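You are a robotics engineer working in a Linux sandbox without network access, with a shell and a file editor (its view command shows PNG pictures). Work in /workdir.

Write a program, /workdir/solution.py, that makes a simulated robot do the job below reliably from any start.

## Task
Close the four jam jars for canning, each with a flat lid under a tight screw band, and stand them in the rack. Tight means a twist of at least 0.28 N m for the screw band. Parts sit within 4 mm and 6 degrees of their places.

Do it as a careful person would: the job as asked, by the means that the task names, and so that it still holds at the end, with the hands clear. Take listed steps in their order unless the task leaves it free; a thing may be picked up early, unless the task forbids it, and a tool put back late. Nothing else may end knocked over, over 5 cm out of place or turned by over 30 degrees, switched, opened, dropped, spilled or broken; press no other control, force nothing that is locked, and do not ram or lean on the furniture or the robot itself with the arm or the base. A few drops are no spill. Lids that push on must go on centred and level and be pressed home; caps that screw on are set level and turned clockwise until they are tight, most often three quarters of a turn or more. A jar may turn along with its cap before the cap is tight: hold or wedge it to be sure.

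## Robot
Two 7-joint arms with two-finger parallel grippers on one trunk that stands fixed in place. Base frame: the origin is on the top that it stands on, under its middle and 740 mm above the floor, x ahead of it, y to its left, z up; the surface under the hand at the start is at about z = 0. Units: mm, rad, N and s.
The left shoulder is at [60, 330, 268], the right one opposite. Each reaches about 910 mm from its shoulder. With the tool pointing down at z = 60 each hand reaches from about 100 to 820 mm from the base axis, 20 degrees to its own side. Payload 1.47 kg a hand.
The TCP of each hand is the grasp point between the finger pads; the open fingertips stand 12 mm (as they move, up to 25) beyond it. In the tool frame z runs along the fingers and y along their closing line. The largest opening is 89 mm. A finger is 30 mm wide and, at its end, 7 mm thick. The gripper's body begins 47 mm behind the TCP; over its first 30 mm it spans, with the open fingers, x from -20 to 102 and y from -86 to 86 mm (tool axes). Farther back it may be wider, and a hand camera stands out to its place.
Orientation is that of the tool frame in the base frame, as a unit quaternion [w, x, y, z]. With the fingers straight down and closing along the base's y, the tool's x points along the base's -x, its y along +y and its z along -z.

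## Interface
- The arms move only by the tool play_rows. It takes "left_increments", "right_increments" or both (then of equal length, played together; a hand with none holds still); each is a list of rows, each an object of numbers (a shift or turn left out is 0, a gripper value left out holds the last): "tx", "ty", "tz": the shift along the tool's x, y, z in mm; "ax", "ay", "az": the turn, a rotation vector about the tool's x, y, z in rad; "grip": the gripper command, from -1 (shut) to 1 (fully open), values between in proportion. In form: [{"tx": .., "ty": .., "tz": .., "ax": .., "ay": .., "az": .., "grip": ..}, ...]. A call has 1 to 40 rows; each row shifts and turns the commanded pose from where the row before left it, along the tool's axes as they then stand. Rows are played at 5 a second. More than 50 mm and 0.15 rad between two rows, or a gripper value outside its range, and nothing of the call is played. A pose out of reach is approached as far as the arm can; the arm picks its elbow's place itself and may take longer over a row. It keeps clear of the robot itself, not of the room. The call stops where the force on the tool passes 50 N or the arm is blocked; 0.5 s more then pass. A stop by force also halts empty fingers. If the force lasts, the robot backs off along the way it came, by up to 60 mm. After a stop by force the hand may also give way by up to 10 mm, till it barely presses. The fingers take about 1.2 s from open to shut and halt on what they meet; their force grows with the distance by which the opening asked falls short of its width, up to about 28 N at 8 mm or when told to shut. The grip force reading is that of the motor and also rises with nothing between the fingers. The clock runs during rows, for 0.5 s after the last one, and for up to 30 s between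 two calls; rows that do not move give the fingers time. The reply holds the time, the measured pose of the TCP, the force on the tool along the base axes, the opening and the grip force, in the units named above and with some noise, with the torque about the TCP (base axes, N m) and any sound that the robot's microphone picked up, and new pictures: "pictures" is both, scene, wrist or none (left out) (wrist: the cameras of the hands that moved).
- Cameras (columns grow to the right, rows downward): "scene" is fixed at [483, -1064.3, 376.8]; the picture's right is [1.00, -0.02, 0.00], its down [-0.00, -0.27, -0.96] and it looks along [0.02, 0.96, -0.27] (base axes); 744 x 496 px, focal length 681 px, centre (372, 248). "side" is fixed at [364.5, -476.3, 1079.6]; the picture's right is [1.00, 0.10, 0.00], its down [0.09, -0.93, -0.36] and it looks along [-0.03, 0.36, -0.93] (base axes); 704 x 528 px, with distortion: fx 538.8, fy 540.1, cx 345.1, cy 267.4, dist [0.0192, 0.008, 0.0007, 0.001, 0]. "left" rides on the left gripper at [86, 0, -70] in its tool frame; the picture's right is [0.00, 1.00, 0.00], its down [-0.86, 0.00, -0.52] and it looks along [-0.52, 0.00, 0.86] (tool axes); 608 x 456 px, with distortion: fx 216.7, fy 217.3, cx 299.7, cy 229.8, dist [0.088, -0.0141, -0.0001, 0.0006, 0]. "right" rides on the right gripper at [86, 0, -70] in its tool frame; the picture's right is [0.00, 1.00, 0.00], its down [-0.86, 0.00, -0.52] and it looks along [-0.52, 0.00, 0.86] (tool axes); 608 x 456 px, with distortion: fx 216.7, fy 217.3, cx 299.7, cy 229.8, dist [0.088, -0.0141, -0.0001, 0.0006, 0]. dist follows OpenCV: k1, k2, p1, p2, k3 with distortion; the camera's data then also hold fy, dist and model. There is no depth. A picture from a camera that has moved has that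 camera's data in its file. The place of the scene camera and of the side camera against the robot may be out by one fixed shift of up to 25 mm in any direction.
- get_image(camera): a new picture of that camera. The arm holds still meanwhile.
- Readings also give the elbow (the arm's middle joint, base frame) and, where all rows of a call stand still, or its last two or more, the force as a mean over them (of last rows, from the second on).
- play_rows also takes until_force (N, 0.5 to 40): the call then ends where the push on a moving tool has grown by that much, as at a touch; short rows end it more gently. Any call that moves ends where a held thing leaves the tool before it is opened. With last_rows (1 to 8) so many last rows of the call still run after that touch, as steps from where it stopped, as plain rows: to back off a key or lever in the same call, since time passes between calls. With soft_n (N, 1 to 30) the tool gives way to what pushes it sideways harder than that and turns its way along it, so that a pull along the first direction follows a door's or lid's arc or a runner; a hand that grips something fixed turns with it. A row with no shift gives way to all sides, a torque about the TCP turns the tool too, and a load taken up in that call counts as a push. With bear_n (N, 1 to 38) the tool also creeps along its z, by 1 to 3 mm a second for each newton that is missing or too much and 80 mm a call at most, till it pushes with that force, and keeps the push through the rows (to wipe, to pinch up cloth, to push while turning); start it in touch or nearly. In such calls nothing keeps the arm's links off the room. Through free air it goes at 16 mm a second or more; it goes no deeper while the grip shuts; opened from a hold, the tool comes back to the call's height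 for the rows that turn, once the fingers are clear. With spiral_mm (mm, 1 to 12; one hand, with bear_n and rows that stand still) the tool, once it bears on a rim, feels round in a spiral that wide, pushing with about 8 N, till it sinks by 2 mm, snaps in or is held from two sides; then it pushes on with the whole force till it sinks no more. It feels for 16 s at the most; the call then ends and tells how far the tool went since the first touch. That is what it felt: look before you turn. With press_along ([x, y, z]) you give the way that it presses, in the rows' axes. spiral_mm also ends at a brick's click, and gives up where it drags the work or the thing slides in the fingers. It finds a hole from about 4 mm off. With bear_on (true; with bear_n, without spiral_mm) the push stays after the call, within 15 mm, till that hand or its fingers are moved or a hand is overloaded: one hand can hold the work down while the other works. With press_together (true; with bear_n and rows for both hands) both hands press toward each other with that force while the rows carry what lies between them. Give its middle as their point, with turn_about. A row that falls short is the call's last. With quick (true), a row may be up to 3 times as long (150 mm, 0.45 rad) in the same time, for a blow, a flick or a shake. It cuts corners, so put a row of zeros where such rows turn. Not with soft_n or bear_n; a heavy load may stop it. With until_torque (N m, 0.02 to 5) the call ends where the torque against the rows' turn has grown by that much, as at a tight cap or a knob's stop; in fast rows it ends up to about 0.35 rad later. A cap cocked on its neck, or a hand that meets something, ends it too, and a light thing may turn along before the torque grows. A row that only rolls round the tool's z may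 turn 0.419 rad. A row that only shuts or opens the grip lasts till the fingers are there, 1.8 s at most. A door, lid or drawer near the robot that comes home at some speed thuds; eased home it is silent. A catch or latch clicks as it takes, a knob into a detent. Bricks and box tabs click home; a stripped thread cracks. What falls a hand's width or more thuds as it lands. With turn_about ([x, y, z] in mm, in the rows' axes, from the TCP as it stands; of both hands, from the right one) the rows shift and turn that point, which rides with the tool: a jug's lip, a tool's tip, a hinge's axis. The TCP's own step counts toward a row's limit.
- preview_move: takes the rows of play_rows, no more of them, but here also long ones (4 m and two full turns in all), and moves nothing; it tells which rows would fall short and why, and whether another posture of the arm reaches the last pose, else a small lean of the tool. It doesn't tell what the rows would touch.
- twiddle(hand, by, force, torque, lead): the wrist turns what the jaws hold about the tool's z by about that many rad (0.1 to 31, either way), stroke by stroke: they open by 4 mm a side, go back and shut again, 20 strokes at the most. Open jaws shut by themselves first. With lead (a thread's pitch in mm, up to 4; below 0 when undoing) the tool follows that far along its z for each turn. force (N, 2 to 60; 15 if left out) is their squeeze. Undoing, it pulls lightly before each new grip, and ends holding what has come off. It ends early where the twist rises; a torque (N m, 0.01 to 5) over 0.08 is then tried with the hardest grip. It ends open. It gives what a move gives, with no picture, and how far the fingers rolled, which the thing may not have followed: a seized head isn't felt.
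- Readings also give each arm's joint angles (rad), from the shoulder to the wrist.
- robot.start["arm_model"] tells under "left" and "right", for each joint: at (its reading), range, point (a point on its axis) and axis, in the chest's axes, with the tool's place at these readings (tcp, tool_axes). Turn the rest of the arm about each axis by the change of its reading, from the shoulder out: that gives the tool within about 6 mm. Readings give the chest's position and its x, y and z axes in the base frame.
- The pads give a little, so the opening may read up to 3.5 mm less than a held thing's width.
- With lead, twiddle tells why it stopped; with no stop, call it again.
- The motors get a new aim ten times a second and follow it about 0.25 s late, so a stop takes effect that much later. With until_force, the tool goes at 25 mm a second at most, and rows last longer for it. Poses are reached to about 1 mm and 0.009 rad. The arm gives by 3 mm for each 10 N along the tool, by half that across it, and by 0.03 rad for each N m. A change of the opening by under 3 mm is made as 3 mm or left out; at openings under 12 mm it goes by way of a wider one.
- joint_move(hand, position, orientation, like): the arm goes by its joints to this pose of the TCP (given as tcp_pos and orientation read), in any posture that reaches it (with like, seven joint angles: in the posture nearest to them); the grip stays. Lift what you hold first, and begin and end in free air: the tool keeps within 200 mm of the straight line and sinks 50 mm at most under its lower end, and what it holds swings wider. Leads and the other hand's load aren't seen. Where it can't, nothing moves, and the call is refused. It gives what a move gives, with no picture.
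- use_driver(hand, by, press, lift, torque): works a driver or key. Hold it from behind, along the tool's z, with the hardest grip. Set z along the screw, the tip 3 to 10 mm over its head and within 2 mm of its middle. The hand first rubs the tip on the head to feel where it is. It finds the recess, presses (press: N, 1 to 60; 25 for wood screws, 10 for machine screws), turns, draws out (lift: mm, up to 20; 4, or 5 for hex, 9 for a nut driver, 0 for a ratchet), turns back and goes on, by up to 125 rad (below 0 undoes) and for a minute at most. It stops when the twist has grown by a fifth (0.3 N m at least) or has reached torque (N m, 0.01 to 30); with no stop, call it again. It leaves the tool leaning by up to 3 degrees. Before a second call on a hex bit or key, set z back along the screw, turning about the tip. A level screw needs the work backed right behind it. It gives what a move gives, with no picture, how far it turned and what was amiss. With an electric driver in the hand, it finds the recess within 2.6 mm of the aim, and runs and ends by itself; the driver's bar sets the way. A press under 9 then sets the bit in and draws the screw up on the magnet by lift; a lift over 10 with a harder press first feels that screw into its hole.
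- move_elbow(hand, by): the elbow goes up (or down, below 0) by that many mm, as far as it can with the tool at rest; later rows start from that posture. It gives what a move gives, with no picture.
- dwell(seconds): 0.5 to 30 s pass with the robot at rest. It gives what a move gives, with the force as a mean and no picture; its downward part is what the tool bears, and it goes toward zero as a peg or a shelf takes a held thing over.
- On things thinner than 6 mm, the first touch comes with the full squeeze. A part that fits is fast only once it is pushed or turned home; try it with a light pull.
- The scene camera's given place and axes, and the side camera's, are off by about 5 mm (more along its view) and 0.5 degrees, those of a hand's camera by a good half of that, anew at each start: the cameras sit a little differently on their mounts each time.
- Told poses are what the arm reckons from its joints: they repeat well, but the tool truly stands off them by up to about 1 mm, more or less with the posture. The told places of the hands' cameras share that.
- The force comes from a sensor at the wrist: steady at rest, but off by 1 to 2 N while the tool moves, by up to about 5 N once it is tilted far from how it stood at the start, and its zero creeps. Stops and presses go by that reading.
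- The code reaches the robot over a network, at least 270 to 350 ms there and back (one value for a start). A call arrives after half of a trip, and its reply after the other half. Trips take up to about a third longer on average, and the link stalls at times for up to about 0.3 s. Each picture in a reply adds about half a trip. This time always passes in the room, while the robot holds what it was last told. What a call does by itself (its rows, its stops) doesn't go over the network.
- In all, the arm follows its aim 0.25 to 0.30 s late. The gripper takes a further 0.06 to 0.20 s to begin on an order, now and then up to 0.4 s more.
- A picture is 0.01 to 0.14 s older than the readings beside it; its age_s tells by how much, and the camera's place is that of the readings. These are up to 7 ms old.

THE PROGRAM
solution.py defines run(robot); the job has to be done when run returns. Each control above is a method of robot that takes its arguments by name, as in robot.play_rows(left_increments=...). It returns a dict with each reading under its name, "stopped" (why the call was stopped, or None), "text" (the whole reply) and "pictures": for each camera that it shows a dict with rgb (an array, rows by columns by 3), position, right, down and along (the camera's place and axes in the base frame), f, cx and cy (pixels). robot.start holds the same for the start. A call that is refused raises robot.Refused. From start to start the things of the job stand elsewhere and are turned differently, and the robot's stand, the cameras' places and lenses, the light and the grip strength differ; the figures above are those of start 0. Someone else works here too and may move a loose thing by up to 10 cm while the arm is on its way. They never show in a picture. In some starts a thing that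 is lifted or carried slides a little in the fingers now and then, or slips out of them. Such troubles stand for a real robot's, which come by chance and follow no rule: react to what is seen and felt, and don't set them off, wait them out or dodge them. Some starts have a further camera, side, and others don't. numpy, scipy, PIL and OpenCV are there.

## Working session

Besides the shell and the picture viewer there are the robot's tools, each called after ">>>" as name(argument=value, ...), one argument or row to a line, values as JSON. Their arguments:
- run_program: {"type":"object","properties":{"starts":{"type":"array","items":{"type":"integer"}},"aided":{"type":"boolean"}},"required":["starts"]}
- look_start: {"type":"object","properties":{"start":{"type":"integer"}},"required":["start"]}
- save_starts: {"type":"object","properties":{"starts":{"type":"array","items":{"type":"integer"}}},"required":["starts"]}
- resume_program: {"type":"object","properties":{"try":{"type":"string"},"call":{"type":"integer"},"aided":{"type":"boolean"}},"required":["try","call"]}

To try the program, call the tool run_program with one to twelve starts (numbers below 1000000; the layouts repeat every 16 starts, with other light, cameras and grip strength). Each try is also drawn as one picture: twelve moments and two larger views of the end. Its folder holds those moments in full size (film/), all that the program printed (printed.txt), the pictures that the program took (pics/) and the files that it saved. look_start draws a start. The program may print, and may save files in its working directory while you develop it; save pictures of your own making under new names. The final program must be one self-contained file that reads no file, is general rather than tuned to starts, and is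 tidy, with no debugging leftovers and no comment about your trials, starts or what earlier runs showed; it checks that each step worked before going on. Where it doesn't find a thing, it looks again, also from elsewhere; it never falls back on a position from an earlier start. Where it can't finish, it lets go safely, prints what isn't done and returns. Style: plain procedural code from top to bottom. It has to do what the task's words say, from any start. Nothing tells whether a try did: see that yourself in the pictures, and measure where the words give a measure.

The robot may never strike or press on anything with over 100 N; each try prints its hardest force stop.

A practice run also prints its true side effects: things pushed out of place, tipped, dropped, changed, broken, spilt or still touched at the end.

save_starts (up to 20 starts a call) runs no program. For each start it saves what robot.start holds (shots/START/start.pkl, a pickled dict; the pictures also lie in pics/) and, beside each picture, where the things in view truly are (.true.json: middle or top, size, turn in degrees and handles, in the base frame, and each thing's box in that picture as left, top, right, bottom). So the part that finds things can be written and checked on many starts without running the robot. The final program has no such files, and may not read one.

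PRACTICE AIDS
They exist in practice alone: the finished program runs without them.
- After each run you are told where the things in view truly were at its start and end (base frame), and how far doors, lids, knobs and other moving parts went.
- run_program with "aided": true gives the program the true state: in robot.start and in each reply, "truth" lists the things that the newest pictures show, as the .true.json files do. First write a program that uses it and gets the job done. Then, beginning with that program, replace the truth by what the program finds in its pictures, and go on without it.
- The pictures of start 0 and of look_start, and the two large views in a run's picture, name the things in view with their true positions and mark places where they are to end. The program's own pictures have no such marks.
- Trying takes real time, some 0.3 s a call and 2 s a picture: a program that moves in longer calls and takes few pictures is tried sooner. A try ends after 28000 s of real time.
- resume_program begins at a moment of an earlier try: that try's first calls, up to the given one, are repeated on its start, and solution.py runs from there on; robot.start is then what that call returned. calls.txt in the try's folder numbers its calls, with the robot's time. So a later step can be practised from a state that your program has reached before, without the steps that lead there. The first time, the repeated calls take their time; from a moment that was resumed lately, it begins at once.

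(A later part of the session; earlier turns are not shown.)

```bash
cd /workdir/parts && cat p30_move.py p40_cam.py p45_room.py p50_rack.py
```

```text
# ---------------------------------------------------------------- moving

def settle(hand, reply, place, axes):
    """Note the pose from which the hand's next rows start, and see that its load is still there."""
    arrived = not reply["stopped"] and length(place_of(hand) - place) < 8
    state["aims"][hand] = (place, axes) if arrived else (place_of(hand), axes_of(hand))
    hold = state["holds"][hand]
    if hold and abs(opening_of(hand) - hold["width"]) > 2.2:
        raise Trouble(f"the {hold['thing']['kind']} slipped in the {hand} hand")
    if not arrived and not reply["stopped"]:
        raise Trouble(f"the {hand} hand fell short")
    return arrived


def rows_along(axes, shift, spin, count, pivot):
    """Rows that shift a point of the tool evenly while the tool turns about it."""
    swing = pivot - turn(spin / count) @ pivot
    steps = [(*((axes @ turn(spin * k / count)).T @ shift / count + swing), *(spin / count)) for k in range(count)]
    return [dict(zip(("tx", "ty", "tz", "ax", "ay", "az"), map(float, step))) for step in steps]


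def slide(hand, place, axes=None, step=30.0, **stops):
    """Move the tool in a straight line. False where it is stopped on the way."""
    start, start_axes = state["aims"][hand]
    axes = start_axes if axes is None else axes
    spin = turn_vector(start_axes.T @ axes)
    count = min(int(max(length(place - start) / step, length(spin) / 0.12)) + 1, 40)
    rows = rows_along(start_axes, place - start, spin, count, np.zeros(3))
    return settle(hand, call("play_rows", **{hand + "_increments": rows}, **stops), place, axes)


def glide(hand, place, axes=None, step=30.0):
    """Move the tool in a straight line on which nothing should be in its way."""
    if not slide(hand, place, axes, step):
        raise Trouble(f"the {hand} hand was stopped on its way")


def rise(hand, z, step=20.0):
    place = state["aims"][hand][0]
    if place[2] < z - 1:
        glide(hand, at_height(place, z), step=step)


def screw(hand, angle, sink, step, pivot, **stops):
    """Roll the tool clockwise about a point while it sinks. False where it is stopped on the way."""
    place, axes = state["aims"][hand]
    rows = rows_along(axes, -sink * UP, angle * UP, min(int(np.ceil(abs(angle) / step)), 40), pivot)
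    reply = call("play_rows", **{hand + "_increments": rows}, **stops)
    end = axes @ turn(angle * UP)
    return settle(hand, reply, place - sink * UP + axes @ pivot - end @ pivot, end)


def grip(hand, opening):
    """Drive the fingers toward an opening and give the one that they reach."""
    call("play_rows", **{hand + "_increments": [{"grip": float(2 * opening / FULL_OPENING - 1)}]})
    return opening_of(hand)


def travel(hand, goal):
    """Take the arm to a posture by joint moves that keep clear of everything. False where there is no way."""
    barred = []
    if np.abs(joints(hand) - goal).max() < 0.05 and length(forward(hand, goal)[0][0] - state["aims"][hand][0]) < 1:
        return True
    while len(barred) < 2:
        route = find_route(hand, joints(hand), goal, balls_now(OTHER[hand]), barred)
        if route is None:
            break
        try:
            for posture in route:
                places, axes, _ = forward(hand, posture)
                reply = call("joint_move", hand=hand, position=places[0].tolist(), like=posture.tolist(),
                             orientation=np.roll(Rotation.from_matrix(axes[0]).as_quat(), 1).tolist())
                if not settle(hand, reply, places[0], axes[0]):
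                    raise Trouble(f"the {hand} arm was stopped on its way")
            return True
        except state["robot"].Refused:
            barred.append((joints(hand), posture))
    return False


def rest(hand):
    """Fold an arm out of the way; the other one makes room first where it has to."""
    if np.abs(joints(hand) - state["rests"][hand]).max() > 0.15 and not travel(hand, state["rests"][hand]):
        if not all(travel(arm, state["rests"][arm]) for arm in (OTHER[hand], hand)):
            raise Trouble(f"the {hand} arm cannot get out of the way")


def resting(hand):
    """The balls round an arm in its folded posture."""
    return arm_balls(hand, state["rests"][hand], FULL_OPENING)


# ---------------------------------------------------------------- pictures

def project(picture, points):
    """Pixel places of points; those that the lens cannot show land far outside."""
    local = (points - picture["position"]) @ picture["axes"]
    depth = np.maximum(local[..., 2], 1e-6)
    x, y = local[..., 0] / depth, local[..., 1] / depth
    square = x * x + y * y
    k1, k2, p1, p2, k3 = picture.get("dist", np.zeros(5))
    gain = 1 + square * (k1 + square * (k2 + square * k3))
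    column = picture["cx"] + picture["f"] * (x * gain + 2 * p1 * x * y + p2 * (square + 2 * x * x))
    row = picture["cy"] + picture["fy"] * (y * gain + 2 * p2 * x * y + p1 * (square + 2 * y * y))
    return np.where((square < 3.5)[..., None], np.stack([column, row], -1), -1e4)


def sample(image, pixels):
    """Values of a float image at pixel places; not a number outside it."""
    grid = pixels.reshape(-1, pixels.shape[-2], 2).astype(np.float32)
    values = [cv2.remap(image, part, None, cv2.INTER_LINEAR, borderValue=(np.nan,) * 4)
              for part in np.array_split(grid, len(grid) // 30000 + 1)]
    return np.concatenate(values).reshape(pixels.shape[:-1] + image.shape[2:])


def ramp(values, zero, one):
    return np.clip((values - zero) / (one - zero), 0, 1)


def cover(mask, picture, points):
    """Clear the mask where the convex body through the points shows in the picture."""
    pixels = project(picture, points).reshape(-1, 2)
    pixels = pixels[pixels[:, 0] > -9e3]
    if len(pixels) > 2:
        cv2.fillConvexPoly(mask, cv2.convexHull(pixels.astype(np.int32)), 0)


def clear_of_robot(picture):
    """Mask of the pixels that show neither the robot nor what it holds."""
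    mask = np.ones(picture["rgb"].shape[:2], np.uint8)
    bodies = [(state["post"][:, 1:4], state["post"][:, 4])]
    for hand in HANDS:
        middles, radii, links = balls_now(hand)
        bodies.append((middles[0], radii))
        cover(mask, picture, middles[0, links == 8])
    rays = np.array([ray for ray in itertools.product((-1, 0, 1), repeat=3) if any(ray)], float)
    rays /= length(rays)[:, None]
    for middles, radii in bodies:
        for middle, radius in zip(middles, radii):
            if length(middle - picture["position"]) > radius + 25:
                cover(mask, picture, middle + (1.05 * radius + 3) * rays)
    return mask


def develop(raw, camera):
    """A picture with its colours as log ratios against those of the table's wood."""
    picture = dict(raw, camera=camera, fy=raw.get("fy", raw["f"]))
    picture["told"] = (np.array(raw["position"]), np.stack([raw["right"], raw["down"], raw["along"]], 1))
    remount(picture, state["mounts"].get(camera, np.zeros(6)))
    picture["clear"] = clear_of_robot(picture)
    logs = np.log(cv2.GaussianBlur(raw["rgb"].astype(np.float32), (0, 0), 0.7) + 6)
    across = np.stack(np.meshgrid(np.arange(50, 750, 10), np.arange(-400, 400, 10), [0]), -1)[:, :, 0]
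    table = sample(np.dstack([logs, picture["clear"]]), project(picture, across)).reshape(-1, 4)
    table = table[table[:, 3] == 1, :3]
    if len(table) < 100:
        table = logs[picture["clear"] > 0]
    red, blue = table[:, 0] - table[:, 1], table[:, 2] - table[:, 1]
    brown = (red > 0.14) & (red < 0.65) & (blue < -0.08)
    r, g, b = (logs - np.median(table[brown] if brown.sum() > 30 else table, 0)).transpose(2, 0, 1)
    red, yellow, warm = r - g, 2 * g - r - b, r - b
    picture.update(red=red, yellow=yellow, warm=warm, light=g, tones=np.exp(np.dstack([r, g, b])),
                   gold=ramp(yellow, 0.08, 0.18) * ramp(red, 0.02, -0.04), jam=ramp(yellow, -0.12, -0.25),
                   steel=ramp(warm, -0.2, -0.5) * ramp(np.abs(yellow + 0.03), 0.19, 0.1) * ramp(g, -0.7, -0.2))
    return picture


def remount(picture, mount):
    """Correct the camera's told place by a shift and a turn in its own axes."""
    position, axes = picture["told"]
    picture["position"] = position + axes @ mount[:3]
    picture["axes"] = axes @ turn(mount[3:])


def masked(picture, image):
    return np.where(picture["clear"] > 0, image, np.nan).astype(np.float32)


def patch(middle, reach, cell):
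    """A level square grid of points."""
    steps = np.arange(-reach, reach + cell / 2, cell)
    return middle + np.stack(np.meshgrid(steps, steps, [0.0]), -1)[:, :, 0]


def ring_mean(values, inner, outer):
    """For each cell of a grid, the mean over a ring round it; not a number where much of the ring is unseen."""
    radii = length(patch(0, int(outer), 1))
    ring = ((radii >= inner) & (radii <= outer)).astype(np.float32)
    total, seen = (cv2.filter2D(layer.astype(np.float32), -1, ring / ring.sum(), borderType=cv2.BORDER_CONSTANT)
                   for layer in (np.nan_to_num(values), np.isfinite(values)))
    return total / np.where(seen > 0.7, seen, np.nan)


def peaks(scores, least, spacing):
    """Cells of a grid whose score is the best far around, the highest first."""
    scores = np.nan_to_num(scores) + 1e-6 * chance.random(scores.shape)
    cells = np.argwhere((scores > least) & (scores == ndimage.maximum_filter(scores, 2 * int(spacing) + 1)))
    return sorted(map(tuple, cells), key=lambda cell: -scores[cell])


def placed(poses, points):
    """Points of a body set down at each of the poses (x, y, yaw)."""
    x, y, yaw = np.moveaxis(np.asarray(poses, float)[..., None], -2, 0)
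    u, v, w = points.T
    return np.stack([x + u * np.cos(yaw) - v * np.sin(yaw), y + u * np.sin(yaw) + v * np.cos(yaw), w + 0 * x], -1)


def climb(score, guess, steps, rounds):
    """Pattern search: the best parameters near a guess and their score."""
    pattern = np.array(list(itertools.product((0, -1, 1), repeat=len(steps)))) * steps
    for _ in range(8 * rounds):
        scores = score(guess + pattern)
        guess = guess + pattern[scores.argmax()]
        if scores.argmax() == 0:
            pattern, rounds = pattern / 2, rounds - 1
            if rounds == 0:
                break
    return guess, scores.max()


# ---------------------------------------------------------------- the room

def contrast(pictures, images, inside, outside):
    """Mean step of the images from points outside an outline to those inside, over all pictures."""
    return sum(np.nan_to_num(sample(image, project(picture, inside)) - sample(image, project(picture, outside)))
               for picture, image in zip(pictures, images)).mean(-1)


def find_leaflet(pictures):
    """Pose of the standing leaflet, from the outline of its pale sheet."""
    paper = [masked(picture, ramp(picture["red"], -0.08, -0.17) * ramp(picture["yellow"], 0.2, 0.1)
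                    * ramp(picture["warm"], -0.9, -0.7) * ramp(cv2.dilate(picture["light"], None), -0.35, 0.35))
             for picture in pictures]
    share = np.linspace(0.06, 0.94, 12)[:, None]
    outline = np.vstack([SHEET[k - 1] + share * (SHEET[k] - SHEET[k - 1]) for k in range(4)])
    inward = np.repeat([SHEET[k - 2] - SHEET[k - 1] for k in range(4)], len(share), 0)
    inward /= length(inward)[:, None]

    def score(poses, widths):
        return sum(contrast(pictures, paper, placed(poses, outline + width * inward),
                            placed(poses, (outline - width * inward).clip([-999, -999, 0])))
                   for width in widths) / len(widths)

    poses = np.array(list(itertools.product(range(150, 900, 25), range(-600, 601, 25), np.arange(-3.1, 3.1, 0.13))))
    poses = poses[(heading(poses[:, 2] + np.pi / 2)[:, :2] * (poses[:, :2] - [150, 0])).sum(1) > 100]
    leads = poses[np.argsort(-score(poses, [25]))[:12]]
    return max((climb(lambda tried: score(tried, [5, 10, 18]), lead, [12, 12, 0.06], 3) for lead in leads),
               key=lambda fit: fit[1])[0]


def find_wall(pictures, leaflet):
    """Normal and distance of the table's back edge behind the leaflet, where the wall rises."""
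    wood = [masked(picture, ramp(picture["red"], -0.22, -0.12) * ramp(picture["yellow"], 0.25, 0.15))
            for picture in pictures]
    line = np.linspace(-750, 750, 100)[:, None] * [1, 0, 0]
    poses = np.array([(*(leaflet[:2] + back * heading(leaflet[2] + skew + np.pi / 2)[:2]), leaflet[2] + skew)
                      for back in range(96, 232, 4) for skew in np.arange(-0.33, 0.34, 0.015)])
    scores = sum(contrast(pictures, wood, placed(poses, line - [0, width, 0]), placed(poses, line + [0, width, 0]))
                 for width in (8, 20, 40))
    x, y, yaw = poses[scores.argmax()]
    normal = heading(yaw + np.pi / 2)
    return normal, max(normal @ [x, y, 0] - 10, *(normal @ arm["shoulder"] + 140 for arm in state["arms"].values()))


def hide_leaflet(picture):
    """Keep the leaflet, whose drawings look like the things, out of the search."""
    corners = np.vstack([SHEET, SHEET[:2] * [1, -1, 1]]) * 1.03
    edges = np.vstack([np.linspace(a, b, 12) for a, b in itertools.combinations(corners, 2)])
    cover(picture["clear"], picture, placed(state["leaflet"], edges))


# ---------------------------------------------------------------- the rack

def ring_top(ring):
    return placed(state["rack"], RINGS)[ring] + JAR_TOPS[RACKED] * UP


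def hide_jars(picture):
    """Keep the jars, which may stand in front of the rack's dots, out of the search for these."""
    for jar in lying("jar"):
        rim = jar["top"] + RADIUS["band"] * heading(np.arange(0, 6.2, 0.4))
        cover(picture["clear"], picture, np.vstack([rim, rim * [1, 1, 0]]))


def find_dots(picture, middle, reach):
    """Places, at the height of the rack's plate, of dark dots on steel."""
    grid = patch(at_height(middle, DOTS[0, 2]), reach, 1.0)
    pixels = project(picture, grid)
    light, steel = (sample(masked(picture, picture[name]), pixels) for name in ("light", "steel"))
    around = ring_mean(light, 6.5, 9.5)
    dots = []
    for row, column in peaks((around - ring_mean(light, 0, 3.5)) * (ring_mean(steel, 6.5, 9.5) > 0.5), 0.6, 8):
        window = np.s_[max(row - 7, 0):row + 8, max(column - 7, 0):column + 8]
        dark = np.nan_to_num(ramp(np.exp(light[window] - around[row, column]), 0.65, 0.35))
        if dark.sum() > 15:
            dots.append(np.average(grid[window].reshape(-1, 3), 0, dark.ravel()))
    return np.reshape(dots, (-1, 3))


def fit_rack(picture, middle, reach):
    """The rack's pose in a picture with the pixel places and the numbers of its dots, or None."""
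    dots = find_dots(picture, middle, reach)
    poses = []
    for a, b in np.argwhere(np.abs(cdist(dots, dots) - apart(DOTS[0], DOTS[1])) < 3):
        for k in range(4):
            yaw = bearing(dots[b] - dots[a]) - bearing(DOTS[(k + 1) % 4] - DOTS[k])
            poses.append([*(dots[a] - placed([0, 0, yaw], DOTS)[k])[:2], yaw])
    if not poses:
        return None
    poses = np.array(poses)
    poses[:, 2] = middle[2] + wrap(4 * (poses[:, 2] - middle[2])) / 4
    gaps = length(placed(poses, DOTS)[:, :, None] - dots)
    plate = project(picture, placed(poses, patch(PLATE_TOP * UP, 70, 14).reshape(-1, 3)))
    wood = np.nan_to_num(sample(masked(picture, np.hypot(picture["red"], picture["yellow"]) < 0.1), plate)).mean(1)
    best = (ramp(gaps.min(2), 10, 3).sum(1) - 6 * wood - apart(poses, middle) / reach).argmax()
    numbers = np.flatnonzero(gaps[best].min(1) < 8)
    if len(numbers) < 3 or wood[best] > 0.25:
        return None
    dots = dots[gaps[best, numbers].argmin(1)]
    pose = least_squares(lambda tried: (placed(tried, DOTS[numbers]) - dots).ravel(), poses[best],
                         loss="soft_l1", f_scale=0.4, x_scale=[1, 1, 0.02]).x
    return {"pose": pose, "pixels": project(picture, dots), "numbers": numbers, "picture": picture}


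def fit_mount(fits):
    """The correction to a camera's mount with which its views of the rack agree, the rack's pose and the error left."""
    def errors(tried):
        for fit in fits:
            remount(fit["picture"], tried[:6])
        return np.concatenate([*((project(fit["picture"], placed(tried[6:], DOTS[fit["numbers"]])) - fit["pixels"]).ravel()
                                 for fit in fits), 0.2 * tried[:6] / scales[:6]])

    scales = np.array([3, 3, 3, 0.006, 0.006, 0.006, 3, 3, 0.02])
    best = least_squares(errors, [0] * 6 + list(fits[0]["pose"]), loss="soft_l1", f_scale=0.25, x_scale=scales).x
    return best[:6], best[6:], np.percentile(np.abs(errors(best)), 80)


def turn_to_handles(pictures, pose):
    """The rack's pose, a quarter turn on where that puts its wire handles along x."""
    wires = np.array(list(itertools.product((-113, 113), range(-24, 25, 4), [51.0])))
    poses = np.array([pose, pose + np.pi / 2 * UP])
    return poses[np.argmax(sum(np.nan_to_num(sample(masked(picture, cv2.dilate(picture["steel"], np.ones((5, 5)))),
                                                    project(picture, placed(poses, wires)))).sum(1)
                               for picture in pictures))]
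```

```bash
cd /workdir/parts && cat p55_things.py p58_look.py p59_survey.py
```

```text
# ---------------------------------------------------------------- jars, lids and bands

def edge_points(picture, kind, top, axes, reach):
    """Rays to the sharpest edges near a thing's expected rims, each with its rim's radius and depth."""
    spokes = heading(np.arange(0, 2 * np.pi, 0.08)) @ axes.T
    facing = (spokes * (picture["position"] - top - RADIUS[kind] * spokes)).sum(1) > 0
    steps, found = np.arange(-reach, reach + 0.01, 0.1), []
    for mix, radius, near, far in RIMS[kind]:
        depths = np.where(facing, near, far)
        points = top - depths[:, None, None] * axes[:, 2] + (radius + steps)[:, None] * spokes[:, None]
        profiles = sample(picture["tones"], project(picture, points)) @ mix
        falls = np.nan_to_num(-ndimage.gaussian_filter1d(profiles, 5, order=1, mode="nearest"))
        rays = points[np.arange(len(spokes)), falls.argmax(1)] - picture["position"]
        found.append(np.column_stack([rays, np.full(len(rays), radius), depths])[falls.max(1) > 0.003])
    return np.vstack(found), len(RIMS[kind]) * len(spokes)


def trace(picture, kind, top, axes=np.eye(3), free=2):
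    """Fit a thing's rims to a picture: its top, its axes and the share of the rims that fits.

    The first so many of x, y, z, the tilt about y and the tilt about x are free.
    """
    def errors(change):
        change = np.pad(change, (0, 5 - free))
        normal = (axes @ turn([change[4], change[3], 0]))[:, 2]
        middles = top + axes @ change[:3] - edges[:, 4:] * normal - picture["position"]
        return length(edges[:, :3] * (middles @ normal / (edges[:, :3] @ normal))[:, None] - middles) - edges[:, 3]

    for reach in (5.5, 3.0, 2.0):
        edges, count = edge_points(picture, kind, top, axes, reach)
        if len(edges) < count / 4:
            return top, axes, 0.0
        fit = least_squares(errors, np.zeros(free), loss="cauchy", f_scale=reach / 7, x_scale=[1, 1, 1, 0.03, 0.03][:free])
        change = np.pad(fit.x, (0, 5 - free))
        top, axes = top + axes @ change[:3], axes @ turn([change[4], change[3], 0])
    return top, axes, (np.abs(fit.fun) < 0.7).sum() / count


def spot(pictures, kind, middle, reach, least):
    """Places at the height of middle at which the top of such a thing seems to be, with their scores."""
    cell, (colour, rings) = 3.0 if reach > 300 else 1.5, MARKS[kind]
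    grid = patch(middle, reach, cell)
    total, weights = 0.0, 0.02
    for picture in pictures:
        image, rays = masked(picture, picture[colour]), picture["position"] - grid
        layers = {depth: sample(image, project(picture, grid - depth * UP)) for depth in {ring[1] for ring in rings}}
        scores = sum(share * ring_mean(layers[depth], inner / cell, outer / cell) for share, depth, inner, outer in rings)
        steepness = np.isfinite(scores) * (rays[..., 2] / length(rays)) ** 4
        total, weights = total + steepness * np.nan_to_num(scores), weights + steepness
    scores = total / weights
    return [(grid[cell], scores[cell]) for cell in peaks(scores, least, 30 / cell)]

# ---------------------------------------------------------------- looking closely

def snap(hand):
    picture = develop(call("get_image", camera=hand)["pictures"][hand], hand)
    if state["leaflet"] is not None:
        hide_leaflet(picture)
    return picture


def face(thing):
    """The kind of part that a thing shows from above."""
    return ("jar", "lid", "band")[min(thing["stage"], BANDED)] if thing["kind"] == "jar" else thing["kind"]


def check_hold(hand, picture):
    """Measure how the held thing sits in the fingers. False where it has tilted in them."""
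    hold, place, tool = state["holds"][hand], place_of(hand), axes_of(hand)
    kind, up = face(hold["thing"]), tool @ tool_down(0.0, hold["lean"])[2]
    known, level = place + tool @ hold["offset"], np.stack([np.cross(tool[:, 1], up), tool[:, 1], up], 1)
    fits = [trace(picture, kind, known, level, 4)]
    if fits[0][2] < SURE[kind] + 0.25:
        fits += [trace(picture, kind, known + level @ [x, 0, z], level @ turn([0, tilt, 0]), 4)
                 for x, z, tilt in itertools.product((-8, 0, 8), (-5, 0), (-0.2, 0, 0.2))]
    top, axes, share = max(fits, key=lambda fit: fit[2])
    if share < SURE[kind]:
        return True
    tilt = np.arcsin(axes[:, 2] @ level[:, 0]) * (kind != "jar")
    tilted = abs(tilt) > 0.05 + 0.2 * abs(hold["lean"])
    if tilted:
        hold["lean"] -= tilt
    elif abs((top - known) @ up) < 2:
        top = trace(picture, kind, top - (top - known) @ up * up, level)[0]
    hold["offset"] = (top - place) @ tool * [1, 0, 1]
    return not tilted


def follow_things(picture, middle, target):
    """Note which of the things in a picture have been moved. False where one has."""
    calm = True
    for kind, z in {(face(thing), thing["top"][2]) for thing in lying() if thing["stage"] != RACKED}:
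        places = [place for place, _ in spot([picture], kind, at_height(middle, z), 240, 0.68)]
        gone = [thing for thing in lying() if (face(thing), thing["top"][2]) == (kind, z)
                and all(apart(thing["top"], place) > 10 for place in places)]
        for thing in sorted(gone, key=lambda thing: thing is not target):
            strays = [place for place in places if apart(place, thing["top"]) < 125
                      and all(apart(place, other["top"]) > 45 for other in lying() if other is not thing)]
            for top, _, share in (trace(picture, kind, place) for place in strays):
                if share > SURE[kind]:
                    calm &= apart(top, thing["top"]) < 8
                    thing["top"] = top
                    break
    return calm


def move_rack(pose):
    state["rack"] = pose
    for jar in lying("jar"):
        if jar["stage"] == RACKED:
            jar["top"] = ring_top(jar["ring"])


def note_racked(jar):
    """Count a tight jar as racked where it stands in a ring."""
    for ring in range(len(RINGS)):
        if jar["stage"] == TIGHTENED and length((jar["top"] - ring_top(ring)) * [1, 1, 0.7]) < 8:
            jar.update(stage=RACKED, ring=ring, top=ring_top(ring))


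def follow_rack(picture, wanted):
    """Note where the rack stands. False where it has been moved."""
    hide_jars(picture)
    fit = fit_rack(picture, state["rack"], 210)
    shift = fit and apart(placed(fit["pose"], RINGS), placed(state["rack"], RINGS)).max()
    if not fit or len(fit["numbers"]) < (7 if not wanted else 3 if shift < 8 else 4):
        if wanted:
            raise Trouble("the rack is not where it was")
        return True
    if wanted or shift > 8:
        move_rack(fit["pose"])
    return shift < 8


def pinpoint(picture, thing):
    """Measure the place of a thing from close by. False where it lies well off the place known so far."""
    kind, known = face(thing), thing["top"]
    guesses = [known] + [place for place, _ in spot([picture], kind, known, 60, 0.5) if apart(place, known) < 14]
    top, _, share = max((trace(picture, kind, guess) for guess in guesses), key=lambda fit: fit[2])
    if kind != "jar":
        other, _, other_share = trace(picture, kind, top, free=5)
        if abs(other[2] - top[2]) > (7 if thing["kind"] == "lid" else 2) and other_share > max(share + 0.1, 0.8):
            top, share = at_height(other, max(other[2], HEIGHT[kind])), other_share
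    if share < SURE[kind]:
        raise Trouble(f"the {thing['kind']} is not where it was")
    thing["top"] = top
    return length(top - known) < 8


def look(hand, target):
    """Take a picture, and measure the hand's load and the target in it. False where anything has moved much."""
    picture = snap(hand)
    calm = check_hold(hand, picture) if state["holds"][hand] else True
    calm &= follow_things(picture, place_of(hand), target)
    if isinstance(target, dict):
        calm &= pinpoint(picture, target)
    return follow_rack(picture, target == "rack") and calm

# ---------------------------------------------------------------- looking around

def look_around(hand, place, rolls):
    """Pictures from above a place, with the camera turned from outward by each of the rolls that it can reach."""
    pictures = []
    for roll in sorted(rolls, reverse=bool(joints(hand)[6] * MIRROR[hand] < 0)):
        yaws = bearing(place - state["arms"][hand]["shoulder"]) + roll + np.array([0, 0.4, -0.4])
        stage = (np.tile(place, (3, 1)), np.array([tool_down(yaw) for yaw in yaws]), opening_of(hand), state["holds"][hand])
        ways = ways_through(hand, [stage], balls_now(OTHER[hand]))
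        ways = sorted((way for way in ways if way["room"] > 8), key=lambda way: way["cost"] + 5 * (way["choice"] > 0))
        if ways and travel(hand, ways[0]["postures"][0]):
            pictures.append(snap(hand))
    return pictures


def learn_room():
    """Find the leaflet and the wall, with the hands only raised and turned on the spot. Gives the pictures."""
    first = [develop(raw, camera) for camera, raw in state["robot"].start["pictures"].items() if camera != "side"]
    pictures = []
    for hand in HANDS:
        call("move_elbow", hand=hand, by=300)
        rise(hand, 360, 40)
    for hand in HANDS:
        for roll in sorted((-2.1, 0.0, 2.1), reverse=bool(joints(hand)[6] > 0)):
            postures = np.linspace(joints(hand), [*joints(hand)[:6], roll], 12)
            if ball_gap(*arm_balls(hand, postures, opening_of(hand))[:2], *balls_now(OTHER[hand])[:2]).min() > 2 * ARM_GAP:
                screw(hand, MIRROR[hand] * (roll - postures[0, 6]), 0.0, 0.3, np.zeros(3))
                pictures.append(snap(hand))
    state["leaflet"] = find_leaflet(first + pictures)
    for picture in first + pictures:
        hide_leaflet(picture)
    state["wall"] = find_wall(first + pictures, state["leaflet"])
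    state["rests"] = {hand: find_rest(hand) for hand in HANDS}
    return pictures


def find_rack(pictures):
    """Note the rack's pose from the picture that shows most of its dots. False where none shows enough."""
    for picture in pictures:
        if "rack" not in picture:
            picture["rack"] = fit_rack(picture, at_height(picture["position"], 0), 450)
    fit = max((picture["rack"] for picture in pictures if picture["rack"]), key=lambda fit: len(fit["numbers"]), default=None)
    if fit and len(fit["numbers"]) >= 9 and all(jar["stage"] != RACKED for jar in lying("jar")):
        move_rack(turn_to_handles(pictures, fit["pose"]))
    return state["rack"] is not None


def calibrate(hand):
    """Measure how a hand's camera sits on its mount, from views of the rack from all sides. Gives the pictures."""
    rest(OTHER[hand])
    shoulder = state["arms"][hand]["shoulder"]
    for z, farthest in ((150, 620), (220, 540), (320, 480)):
        place = shoulder + np.clip(apart(state["rack"], shoulder), 320, farthest) * heading(bearing(state["rack"] - shoulder))
        pictures = look_around(hand, at_height(place, z), (-2.35, -0.8, 0.8, 2.35))
        fits = [fit for fit in (fit_rack(picture, state["rack"], 210) for picture in pictures)
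                if fit and len(fit["numbers"]) >= 7]
        if len(fits) >= 3:
            mount, pose, error = fit_mount(fits)
            if error < 0.6 and length(mount[:3]) < 15:
                state["mounts"][hand] = mount
                move_rack(turn_to_handles(pictures, pose))
                return pictures
    raise Trouble(f"the {hand} camera's views of the rack do not agree")


def take_stock(pictures):
    """New records of all the jars, lids and bands that the pictures show."""
    normal, distance = state["wall"]
    sightings = [(score + 0.3 * bool(stage), kind, stage, top) for kind, stage, z in FORMS
                 for top, score in spot(pictures, face({"kind": kind, "stage": stage}), np.array([350, 0, z]), 720, 0.62)
                 if top @ normal < distance]
    things = []
    for _, kind, stage, top in sorted(sightings, key=lambda sighting: -sighting[0]):
        if all(apart(top, thing["top"]) > (45 if thing["kind"] == kind else 35) for thing in things):
            things.append({"kind": kind, "stage": stage, "top": top, "fails": 0, "shifts": 0})
    return things


def adopt(things):
    """Replace the records of the lying things, keeping what pictures cannot tell."""
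    before = lying()
    state["things"] = [hold["thing"] for hold in state["holds"].values() if hold] + things
    pairs = sorted(itertools.product(range(len(things)), range(len(before))),
                   key=lambda pair: apart(things[pair[0]]["top"], before[pair[1]]["top"]))
    while pairs:
        new, old = pairs.pop(0)
        thing, known = things[new], before[old]
        if (thing["kind"], face(thing)) == (known["kind"], face(known)):
            pairs = [pair for pair in pairs if pair[0] != new and pair[1] != old]
            thing.update(fails=known["fails"], shifts=known["shifts"], stage=min(known["stage"], TIGHTENED))
            note_racked(thing)
    state["footprints"] += [thing["top"] for thing in things if thing["kind"] != "lid"]
    state["stands"] += [(at_height(lid["top"], 20), 28) for lid in lying("lid") if lid["top"][2] == LID_ON_STAND]


def complete(things):
    """Whether these things and the held ones make up four jars with their lids and bands."""
    things = things + [hold["thing"] for hold in state["holds"].values() if hold]
    return all(sum(thing["kind"] == kind or thing["stage"] >= stage for thing in things) >= len(RINGS)
               for kind, stage in (("jar", RACKED), ("lid", LIDDED), ("band", BANDED)))


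def survey(pictures):
    """Look from one place after another till the rack and all the parts are found."""
    things = []
    for (x, y), hand in itertools.product(LOOKOUTS, HANDS):
        if state["holds"][hand]:
            continue
        if find_rack(pictures):
            for camera in HANDS:
                pictures = pictures + ([] if camera in state["mounts"] else calibrate(camera))
            for picture in pictures:
                remount(picture, state["mounts"][picture["camera"]])
            things = max(take_stock(pictures) if pictures else [], things, key=lambda some: (complete(some), len(some)))
            if complete(things):
                break
        rest(OTHER[hand])
        pictures = pictures[-18:] + look_around(hand, np.array([x, -MIRROR[hand] * y, 330.0]), (-2.2, 0.0, 2.2))
    if state["rack"] is None:
        raise Trouble("the rack is not to be seen")
    adopt(things)
```

```bash
cd /workdir/parts && cat p60_handle.py p70_job.py p90_run.py
```

```text
# ---------------------------------------------------------------- taking and putting

def handle(thing):
    """The kind of part by which a thing is held: a closed jar hangs from its band."""
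    return "band" if thing["stage"] >= BANDED else thing["kind"]


def new_hold(thing, lean):
    """How a thing sits in fingers that lean over it: offset is the middle of its top in tool axes."""
    kind, (ahead, _, up) = handle(thing), tool_down(0.0, lean)
    tip = tip_length(2 * RADIUS[kind])
    overlap = tip - DEPTH[kind] - {"jar": 27, "lid": 0, "band": 15}[kind] * abs(np.sin(lean))
    return {"thing": thing, "lean": lean, "offset": tip * UP + overlap * up - 10 * np.sin(lean) * ahead}


def ways_to(hand, purpose, hold, top):
    """Ways to take, put or screw on a thing so that its top is at a place. Each begins with a look."""
    yaws = bearing(top - state["arms"][hand]["shoulder"]) + np.linspace(-2.9, 2.9, 25)
    axes = np.array([tool_down(yaw, hold["lean"], yaw) for yaw in yaws])
    low = top - axes @ hold["offset"]
    kind, is_jar = handle(hold["thing"]), hold["thing"]["kind"] == "jar"
    high = low * [1, 1, 0] + HOVER[hold["thing"]["kind"]] * UP
    wide, narrow = OPEN[kind], 2 * RADIUS[kind]
    stages = [(high, axes, wide, hold), ((high + 2 * low) / 3, axes, wide, None), (low, axes, wide, None)]
    if purpose != "take":
        stages.insert(0, (high - (80 if is_jar else 50) * heading(yaws), axes, narrow, hold))
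    if purpose == "screw":
        stages += [(low - 4 * UP, axes @ turn(angle * UP), narrow, None) for angle in np.linspace(0, STROKE, 13)[1:]]
        stages.append((low * [1, 1, 0] + HOVER["jar"] * UP, stages[-1][1], narrow, None))
    ways = ways_through(hand, stages, resting(OTHER[hand]), top)
    if (not ways or ways[0]["room"] < 12) and top[0] < 200:
        ways += ways_through(hand, stages, resting(OTHER[hand]), top, UNUSUAL)
    return sorted(ways, key=lambda way: way["cost"])


def good_way(hand, purpose, hold, top):
    ways = ways_to(hand, purpose, hold, top)
    return bool(ways) and ways[0]["room"] > 4


def best_lean(hand, thing):
    """The lean with which a hand best takes a thing and how awkward that is, or None. Failures bring up others."""
    options = []
    for lean in (0.0, 0.2, -0.2, 0.4, -0.4, 0.6, 0.8):
        ways = ways_to(hand, "take", new_hold(thing, lean), thing["top"])
        if ways and ways[0]["room"] > 3:
            options.append((lean, (ways[0]["cost"] - 25).clip(0) / 15 + 2 * abs(lean)))
            if len(options) > thing["fails"] // 2 and options[-1][1] < 2 * abs(lean) + 0.4:
                break
    options.sort(key=lambda option: option[1])
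    return options[thing["fails"] // 2 % min(len(options), 3)] if options else None


def can_screw(hand, place):
    return good_way(hand, "screw", new_hold({"kind": "band", "stage": BARE}, 0.0), at_height(place, BAND_ON_JAR))


def rows_in_reach(hand, postures):
    """Whether the robot itself sees a way through these postures' poses from where the hand is."""
    places, axes, _ = forward(hand, postures)
    rows = [rows_along(axes[k], places[k + 1] - places[k], turn_vector(axes[k].T @ axes[k + 1]), 1, np.zeros(3))[0]
            for k in range(len(places) - 1)]
    return "fall short" not in call("preview_move", **{hand + "_increments": rows})["text"]


def enter(hand, ways):
    """Go to the beginning of the best of the ways that the robot accepts."""
    failed = []
    for way in ways:
        if len(failed) < 5 and all(length(way["postures"][0] - posture) > 0.5 for posture in failed):
            if travel(hand, way["postures"][0]) and rows_in_reach(hand, way["postures"]):
                return way
            failed.append(way["postures"][0])
    raise Trouble(f"the {hand} hand cannot get at the place")


def approach(hand, purpose, hold, target, top_of):
    """Go and look at a target till the plan fits what is seen. Gives where the held thing's top belongs."""
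    rest(OTHER[hand])
    for _ in range(4):
        enter(hand, ways_to(hand, purpose, hold, top_of()))
        if look(hand, target):
            return top_of()
    raise Trouble("things keep moving")


def weight(hand):
    return -call("dwell", seconds=0.5)[hand + "_mean force"][2]


def take(hand, thing, lean):
    """Pick a thing up."""
    kind, hold = handle(thing), new_hold(thing, lean)
    if abs(opening_of(hand) - OPEN[kind]) > 3:
        grip(hand, OPEN[kind])
    low = approach(hand, "take", hold, thing, lambda: thing["top"]) - state["aims"][hand][1] @ hold["offset"]
    low[2] = max(low[2], tip_length(2 * RADIUS[kind]) * np.cos(lean) + 15 * abs(np.sin(lean)) + 0.8)
    tare = weight(hand) if thing["kind"] == "jar" else 0
    if not (slide(hand, low + 35 * UP, until_force=6) and slide(hand, low, step=4, until_force=6)):
        if place_of(hand)[2] > low[2] + 2.5:
            raise Trouble(f"the fingers met something above the {thing['kind']}")
        glide(hand, place_of(hand) + 0.7 * UP)
    hold["width"] = grip(hand, SHUT[kind])
    if not -3.5 < hold["width"] - 2 * RADIUS[kind] < 2:
        raise Trouble(f"the fingers missed the {thing['kind']}")
    hold["offset"] = (thing["top"] - place_of(hand)) @ axes_of(hand) * [1, 0, 1]
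    state["holds"][hand] = hold
    if thing["stage"] >= BANDED:
        lift_by_band(hand, thing, tare)
    else:
        rise(hand, HOVER[thing["kind"]])


def lower(hand, top, force=3.5):
    """Let the held thing down at its place till it touches. Gives how much too high it then stands."""
    low = top - state["aims"][hand][1] @ state["holds"][hand]["offset"]
    glide(hand, at_height(low, place_of(hand)[2]), step=15)
    if slide(hand, low + 9 * UP, step=5, until_force=5):
        drift = (place_of(hand) - low) * [1, 1, 0]
        slide(hand, low - drift / 2 - 6 * UP, step=1.5, until_force=force)
    return place_of(hand)[2] - low[2]


def let_go(hand):
    """Open the fingers and lift them clear."""
    hold = state["holds"][hand]
    hold["thing"]["top"] = place_of(hand) + axes_of(hand) @ hold["offset"]
    state["holds"][hand] = None
    grip(hand, OPEN[handle(hold["thing"])])
    rise(hand, max(HOVER["lid"], hold["thing"]["top"][2] + 75))


def seat(hand, target, top_of, purpose, leeway):
    """Lower the held thing into its place, looking anew each time that it stops too high."""
    for _ in range(3):
        top = approach(hand, purpose, state["holds"][hand], target, top_of)
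        if abs(lower(hand, top)) < leeway:
            return
        rise(hand, HOVER[state["holds"][hand]["thing"]["kind"]])
    raise Trouble(f"the {state['holds'][hand]['thing']['kind']} does not go down into its place")


def free_spots():
    """Roomy places on the table, which reaches at least as far as what stands on it; the handiest first."""
    shoulders = [state["arms"][hand]["shoulder"] for hand in HANDS]
    feet = np.vstack([shoulders, placed(state["leaflet"], SHEET[:2]), state["footprints"]])
    spots = np.array(list(itertools.product(range(0, 800, 15), range(-600, 601, 15), [0.0])))
    spots = spots[Delaunay(feet[:, :2]).find_simplex(spots[:, :2]) >= 0]
    gaps = np.minimum(clutter_gap(spots), length(spots) - 130)
    reaches = np.array([apart(spots, shoulder) for shoulder in shoulders])
    merits = (np.minimum(gaps, 80) + 0.3 * np.minimum(clutter_gap(spots + 170 * UP), 130)
              - 0.5 * (reaches - 620).clip(0).sum(0) - (300 - reaches).clip(0).sum(0))
    chosen = []
    for k in np.argsort(-merits):
        if gaps[k] > 45 and len(chosen) < 8 and all(apart(spots[k], spot) > 55 for spot in chosen):
            chosen.append(spots[k])
    return chosen


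def set_aside(hand):
    """Put the held thing down where, if possible, both hands can work on it."""
    hold = state["holds"][hand]
    thing = hold["thing"]
    height = JAR_TOPS[thing["stage"]] if thing["kind"] == "jar" else HEIGHT[thing["kind"]]
    best, most = None, -1
    for spot in free_spots():
        top = at_height(spot, height)
        if most < 3 and good_way(hand, "put", hold, top):
            able = [can_screw(h, top) if handle(thing) == "jar" else good_way(h, "take", new_hold(thing, 0.0), top)
                    for h in (hand, OTHER[hand])]
            if able[0] + 2 * able[1] > most:
                best, most = top, able[0] + 2 * able[1]
    if best is None:
        raise Trouble(f"there is no room to put the {thing['kind']} down")
    approach(hand, "put", hold, None, lambda: best)
    if clutter_gap(at_height(best, 0)) < 38 or abs(lower(hand, best)) > 5:
        raise Trouble(f"the place for the {thing['kind']} is not free")
    let_go(hand)
    thing.update(top=at_height(thing["top"], height), shifts=thing["shifts"] + 1)


# ---------------------------------------------------------------- closing a jar

def new_thing(kind, top):
    thing = {"kind": kind, "stage": BARE, "top": top, "fails": 0, "shifts": 0}
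    state["things"].append(thing)
    return thing


def forget(thing):
    state["things"] = [known for known in state["things"] if known is not thing]


def put_lid(hand, jar):
    """Lay the held lid on the jar's mouth, and take it up again where it lies off centre."""
    lid = state["holds"][hand]["thing"]
    seat(hand, jar, lambda: at_height(jar["top"], LID_ON_JAR), "put", 5.5)
    let_go(hand)
    mouth = at_height(jar["top"], LID_ON_JAR)
    lid["top"] = mouth
    pinpoint(snap(hand), lid)
    if length(lid["top"] - mouth) > min(2.5 + lid["fails"] / 2, 3.5):
        lid["fails"] += 1
        return take(hand, lid, 0.0)
    forget(lid)
    jar.update(stage=LIDDED, top=lid["top"])


def run_band_down(hand, jar):
    """Set the held band on the jar, turn it into the thread under a light push and lift the jar by it."""
    hold, tare = state["holds"][hand], weight(hand)
    seat(hand, jar, lambda: at_height(jar["top"], BAND_ON_JAR), "screw", 2.5)
    forget(hold["thing"])
    hold["thing"] = jar
    jar.update(stage=BANDED, top=at_height(jar["top"], JAR_TOPS[BANDED]))
    glide(hand, place_of(hand) - 2 * UP)
    screw(hand, STROKE, 0.8 * PITCH * STROKE / (2 * np.pi), 0.2, hold["offset"], until_torque=0.2)
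    lift_by_band(hand, jar, tare)


def lift_by_band(hand, jar, tare):
    """Lift the band; the weight tells whether its thread has taken the jar along."""
    start = place_of(hand)
    glide(hand, start + 8 * UP, step=3)
    if weight(hand) - tare < JAR_WEIGHT / 2:
        state["holds"][hand]["thing"] = new_thing("band", jar["top"])
        jar.update(stage=LIDDED, top=at_height(jar["top"], LID_ON_JAR))
        raise Trouble("the band has not taken the thread")
    rise(hand, HOVER["jar"])


def plan_meeting(hand):
    """Where a hand waits with its jar, how it then turns the band, and how the other comes to hold the glass."""
    holder, hold = OTHER[hand], state["holds"][hand]
    tops = np.array(list(itertools.product(range(240, 561, 60), range(-300, 301, 60), (240.0, 290.0))))
    costs = ((400 - apart(tops, state["arms"][hand]["shoulder"])).clip(0) + 2 * tops[:, 2]
             + np.abs(apart(tops, state["arms"][holder]["shoulder"]) - 560) - 3 * np.minimum(clutter_gap(tops), 150))
    for tried, top in enumerate(tops[np.argsort(costs)[hold["thing"]["fails"]:70]]):
        yaws = bearing(top - state["arms"][hand]["shoulder"]) + np.linspace(2.0, 2.9, 4)
        axes = np.array([tool_down(yaw) for yaw in yaws])
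        places = top - axes @ hold["offset"]
        turning = ways_through(hand, [(places, axes @ turn(angle * UP), OPEN["band"], hold)
                                      for angle in np.linspace(0, STROKE, 13)], resting(holder))
        if not turning or turning[0]["room"] < 4:
            continue
        sides = bearing(top - state["arms"][holder]["shoulder"]) + np.linspace(-2.0, 2.0, 21)
        axes = np.array([tool_down(side + np.pi, 1.4, side) for side in sides])
        places = top - HOLD_BELOW * UP - 8 * heading(sides)
        middles, radii, links = arm_balls(hand, turning[0]["postures"], OPEN["band"])
        holding = ways_through(holder, [(places - back * axes[:, :, 2], axes, FULL_OPENING, None) for back in (75, 35, 0)],
                               (middles, radii - ARM_GAP * (links == 7)))
        holding = [way for way in holding if way["room"] > 4 and np.abs(way["postures"][:, 5]).min() > 0.3]
        there = turning[0]["postures"][0]
        for way, aside in itertools.product(holding[:8 if tried < 30 else 1], (0.0, 0.8)):
            wait = there - aside * np.eye(7)[0]
            ends, waiting = np.array([state["rests"][holder], way["postures"][0]]), arm_balls(hand, wait, 61, hold)
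            if (clearances(hand, wait, 61, hold, resting(holder)).min() > 10
                    and leg_is_clear(hand, np.array([wait, there]), arm_balls(holder, ends[1], FULL_OPENING))
                    and (leg_is_clear(holder, ends, waiting) if tried < 30 else find_route(holder, *ends, waiting) is not None)):
                return wait, turning[0], way
    raise Trouble("the hands have no room to meet")


def twist_of(hand):
    """The torque with which the band resists being turned clockwise, as a mean over a few readings."""
    readings = [state["reading"]] + [call("dwell", seconds=0.5) for _ in range(2)]
    return np.mean([reading[hand + "_torque"][2] for reading in readings])


def twist_home(hand, zero):
    """Turn the band of a jar that is held fast till it is tight. Gives the greatest twist that it bore."""
    hold, greatest = state["holds"][hand], 0.0
    for _ in range(3):
        first, part = bearing(axes_of(hand)[:, 0]), STROKE / 3 - 0.15
        if not all(screw(hand, part, PITCH * part / (2 * np.pi), 0.037, hold["offset"], until_torque=0.15)
                   for _ in range(3)):
            loaded = 0
            for _ in range(12):
                screw(hand, 0.025, 0.0, 0.013, hold["offset"])
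                if state["reading"][hand + "_torque"][2] - zero > 0.1:
                    greatest = max(greatest, twist_of(hand) - zero)
                    loaded += 1
                if greatest > 1.45 * TIGHT or loaded == 5:
                    break
        if greatest > 1.2 * TIGHT:
            break
        state["holds"][hand] = None
        grip(hand, OPEN["band"])
        screw(hand, 0.2 - (first + 0.2 - bearing(axes_of(hand)[:, 0])) % (2 * np.pi), 0.0, 0.3, hold["offset"])
        hold["width"] = grip(hand, SHUT["band"])
        state["holds"][hand] = hold
    return greatest


def tighten(hand):
    """Give the glass to the other hand to hold, and twist the band tight."""
    holder, hold = OTHER[hand], state["holds"][hand]
    rest(holder)
    if opening_of(holder) < FULL_OPENING - 3:
        grip(holder, FULL_OPENING)
    wait, turning, holding = plan_meeting(hand)
    if not travel(hand, wait):
        raise Trouble("the jar cannot be brought to the other hand")
    enter(holder, [holding])
    enter(hand, [turning])
    look(hand, None)
    zero = twist_of(hand)
    outside, axes = state["aims"][holder]
    glass = place_of(hand) + axes_of(hand) @ hold["offset"] - HOLD_BELOW * UP
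    try:
        if not slide(holder, glass - 8 * heading(bearing(axes[:, 2])), step=5, until_force=6):
            raise Trouble("the holding hand met the jar too early")
        if abs(grip(holder, SHUT["jar"]) - 2 * RADIUS["jar"]) > 3.5:
            raise Trouble("the holding hand missed the jar")
        twist = twist_home(hand, zero)
    finally:
        grip(holder, FULL_OPENING)
        slide(holder, outside, axes, step=15)
    if twist < 1.05 * TIGHT:
        raise Trouble(f"the band bore only {twist:.2f} N m")
    hold["thing"]["stage"] = TIGHTENED
    if wait[0] != turning["postures"][0, 0]:
        travel(hand, wait)


def free_ring(hand, hold):
    """An empty ring that the hand reaches, as far from the other arm as can be, or None."""
    rings = [k for k in range(len(RINGS)) if all(apart(ring_top(k), thing["top"]) > 45 for thing in lying())]
    rings.sort(key=lambda k: -apart(ring_top(k), state["arms"][OTHER[hand]]["shoulder"]))
    return next((k for k in rings if good_way(hand, "put", hold, ring_top(k))), None)


def stow(hand, ring):
    """Stand the held jar in a ring of the rack and see that it stands there."""
    jar = state["holds"][hand]["thing"]
    seat(hand, "rack", lambda: ring_top(ring), "put", 4.0)
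    let_go(hand)
    look(hand, jar)
    note_racked(jar)
    if jar["stage"] != RACKED:
        raise Trouble("the jar does not stand in its ring")


# ---------------------------------------------------------------- the job

def use_load(hand):
    """Do the next step with what the hand holds; where it cannot, put that down for the other."""
    hold = state["holds"][hand]
    thing = hold["thing"]
    jars = sorted(lying("jar"), key=lambda jar: (jar["fails"], jar is not state["jar"]))
    for jar in jars:
        state["busy"] = jar
        if thing["kind"] == "lid" and jar["stage"] == BARE and good_way(hand, "put", hold, jar["top"]):
            return put_lid(hand, jar)
        if thing["kind"] == "band" and jar["stage"] == LIDDED and not hold["lean"] and can_screw(hand, jar["top"]):
            return run_band_down(hand, jar)
    state["busy"] = thing
    if thing["stage"] == BANDED and not hold["lean"]:
        return tighten(hand)
    ring = free_ring(hand, hold) if thing["stage"] == TIGHTENED else None
    return set_aside(hand) if ring is None else stow(hand, ring)


def takers(thing):
    """The hands that can take a thing, each with the lean that it needs and how awkward that is."""
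    leans = {hand: best_lean(hand, thing) for hand in HANDS}
    return [(hand, lean[0], lean[1] + abs(apart(thing["top"], state["arms"][hand]["shoulder"]) - 450) / 1000)
            for hand, lean in leans.items() if lean]


def take_next():
    """Pick up the next part for a jar, or else what has to be moved so that part and jar come together."""
    jars = [jar for jar in lying("jar") if jar["stage"] != RACKED]
    first = min((jar["fails"] // 2, -jar["stage"]) for jar in jars)
    jars = [(jar, [hand for hand in HANDS if can_screw(hand, jar["top"])])
            for jar in jars if (jar["fails"] // 2, -jar["stage"]) == first]
    jar, workers = min(jars, key=lambda entry: (entry[0] is not state["jar"], len(entry[1])))
    state["jar"] = state["busy"] = jar
    options = []
    if jar["stage"] < BANDED:
        kind = "lid" if jar["stage"] == BARE else "band"
        if not lying(kind):
            raise Trouble(f"no {kind} is to be seen")
        for part in lying(kind) if workers else []:
            able = takers(part)
            for hand, lean, effort in able:
                direct = (good_way(hand, "put", new_hold(part, lean), jar["top"]) if kind == "lid"
                          else hand in workers and not lean)
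                if direct or kind == "band":
                    cost = (0 if direct else 3 + 2 * part["shifts"]) + 0.5 * sum(not other[1] for other in able)
                    options.append((cost + effort + 2 * part["fails"], hand, part, lean))
    if not options or min(option[0] for option in options) > 8:
        for hand, lean, effort in takers(jar):
            stuck = jar["stage"] >= BANDED and free_ring(hand, new_hold(jar, lean)) is None
            options.append((8 + effort + 4 * jar["shifts"] + 2 * stuck, hand, jar, lean))
    if not options:
        raise Trouble("neither hand can get at a jar")
    _, hand, thing, lean = min(options, key=lambda option: option[0])
    state["busy"] = thing
    take(hand, thing, lean)


def make_safe():
    """After a step went wrong: see what the hands still hold, and lift them clear."""
    for hand in sorted(HANDS, key=lambda hand: bool(state["holds"][hand])):
        hold = state["holds"][hand]
        state["aims"][hand] = (place_of(hand), axes_of(hand))
        if hold:
            hold["width"] = grip(hand, SHUT[handle(hold["thing"])])
            if not -3.5 < hold["width"] - 2 * RADIUS[handle(hold["thing"])] < 2 or hold["width"] < SHUT["lid"] + 1:
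                hold["thing"]["top"] = at_height(place_of(hand), HEIGHT[hold["thing"]["kind"]])
                state["holds"][hand] = hold = None
        if not hold and opening_of(hand) < OPEN["lid"] - 3:
            grip(hand, OPEN["band"])
        rise(hand, HOVER["jar"], 10)


def all_racked():
    """Whether a last look shows a closed jar in each ring of the rack."""
    hand = min(HANDS, key=lambda hand: abs(apart(state["rack"], state["arms"][hand]["shoulder"]) - 450))
    rest(OTHER[hand])
    pictures = look_around(hand, at_height(state["rack"], 240), (0.0, 2.4))
    tops = [top for top, _ in spot(pictures, "band", at_height(state["rack"], JAR_TOPS[RACKED]), 150, 0.6)]
    return all(any(apart(top, ring_top(ring)) < 8 for top in tops) for ring in range(len(RINGS)))


def work():
    """Carry on with the job, starting from a fresh survey where the hands are empty."""
    if state["wall"] is None:
        survey(learn_room())
    else:
        make_safe()
        if not any(state["holds"].values()):
            survey([])
    for _ in range(60):
        loaded = [hand for hand in HANDS if state["holds"][hand]]
        if loaded:
            use_load(loaded[0])
        elif any(jar["stage"] != RACKED for jar in lying("jar")):
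            take_next()
        elif all_racked():
            return
        else:
            raise Trouble("not all jars are seen in the rack")
    raise Trouble("the job makes no headway")


def leave(robot):
    """Put down whatever is still held, clear the hands and tell what is not done."""
    for hand in sorted(HANDS, key=lambda hand: not state["holds"][hand]):
        for _ in range(3):
            try:
                if state["holds"][hand]:
                    make_safe()
                if state["holds"][hand]:
                    set_aside(hand)
                rise(hand, HOVER["jar"])
                break
            except (Trouble, robot.Refused) as trouble:
                print("While clearing the hands:", trouble)
    missing = len(RINGS) - sum(jar["stage"] == RACKED for jar in lying("jar"))
    if missing:
        print(f"Not done: {missing} of the jars are not closed tight and standing in the rack.")
    else:
        print("All four jars are closed tight and stand in the rack.")


def run(robot):
    state.clear()
    state.update(robot=robot, reading=robot.start, arms={hand: read_arm(robot.start, hand) for hand in HANDS},
                 post=string_balls(POST_CAPSULES), holds=dict.fromkeys(HANDS), mounts={}, things=[], stands=[],
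                 footprints=[], leaflet=None, wall=None, rack=None, jar=None, busy=None)
    state["aims"] = {hand: (place_of(hand), axes_of(hand)) for hand in HANDS}
    for _ in range(PATIENCE):
        try:
            work()
            break
        except (Trouble, robot.Refused) as trouble:
            print("A step went wrong:", trouble)
            if state["busy"]:
                state["busy"]["fails"] += 1
    leave(robot)
```

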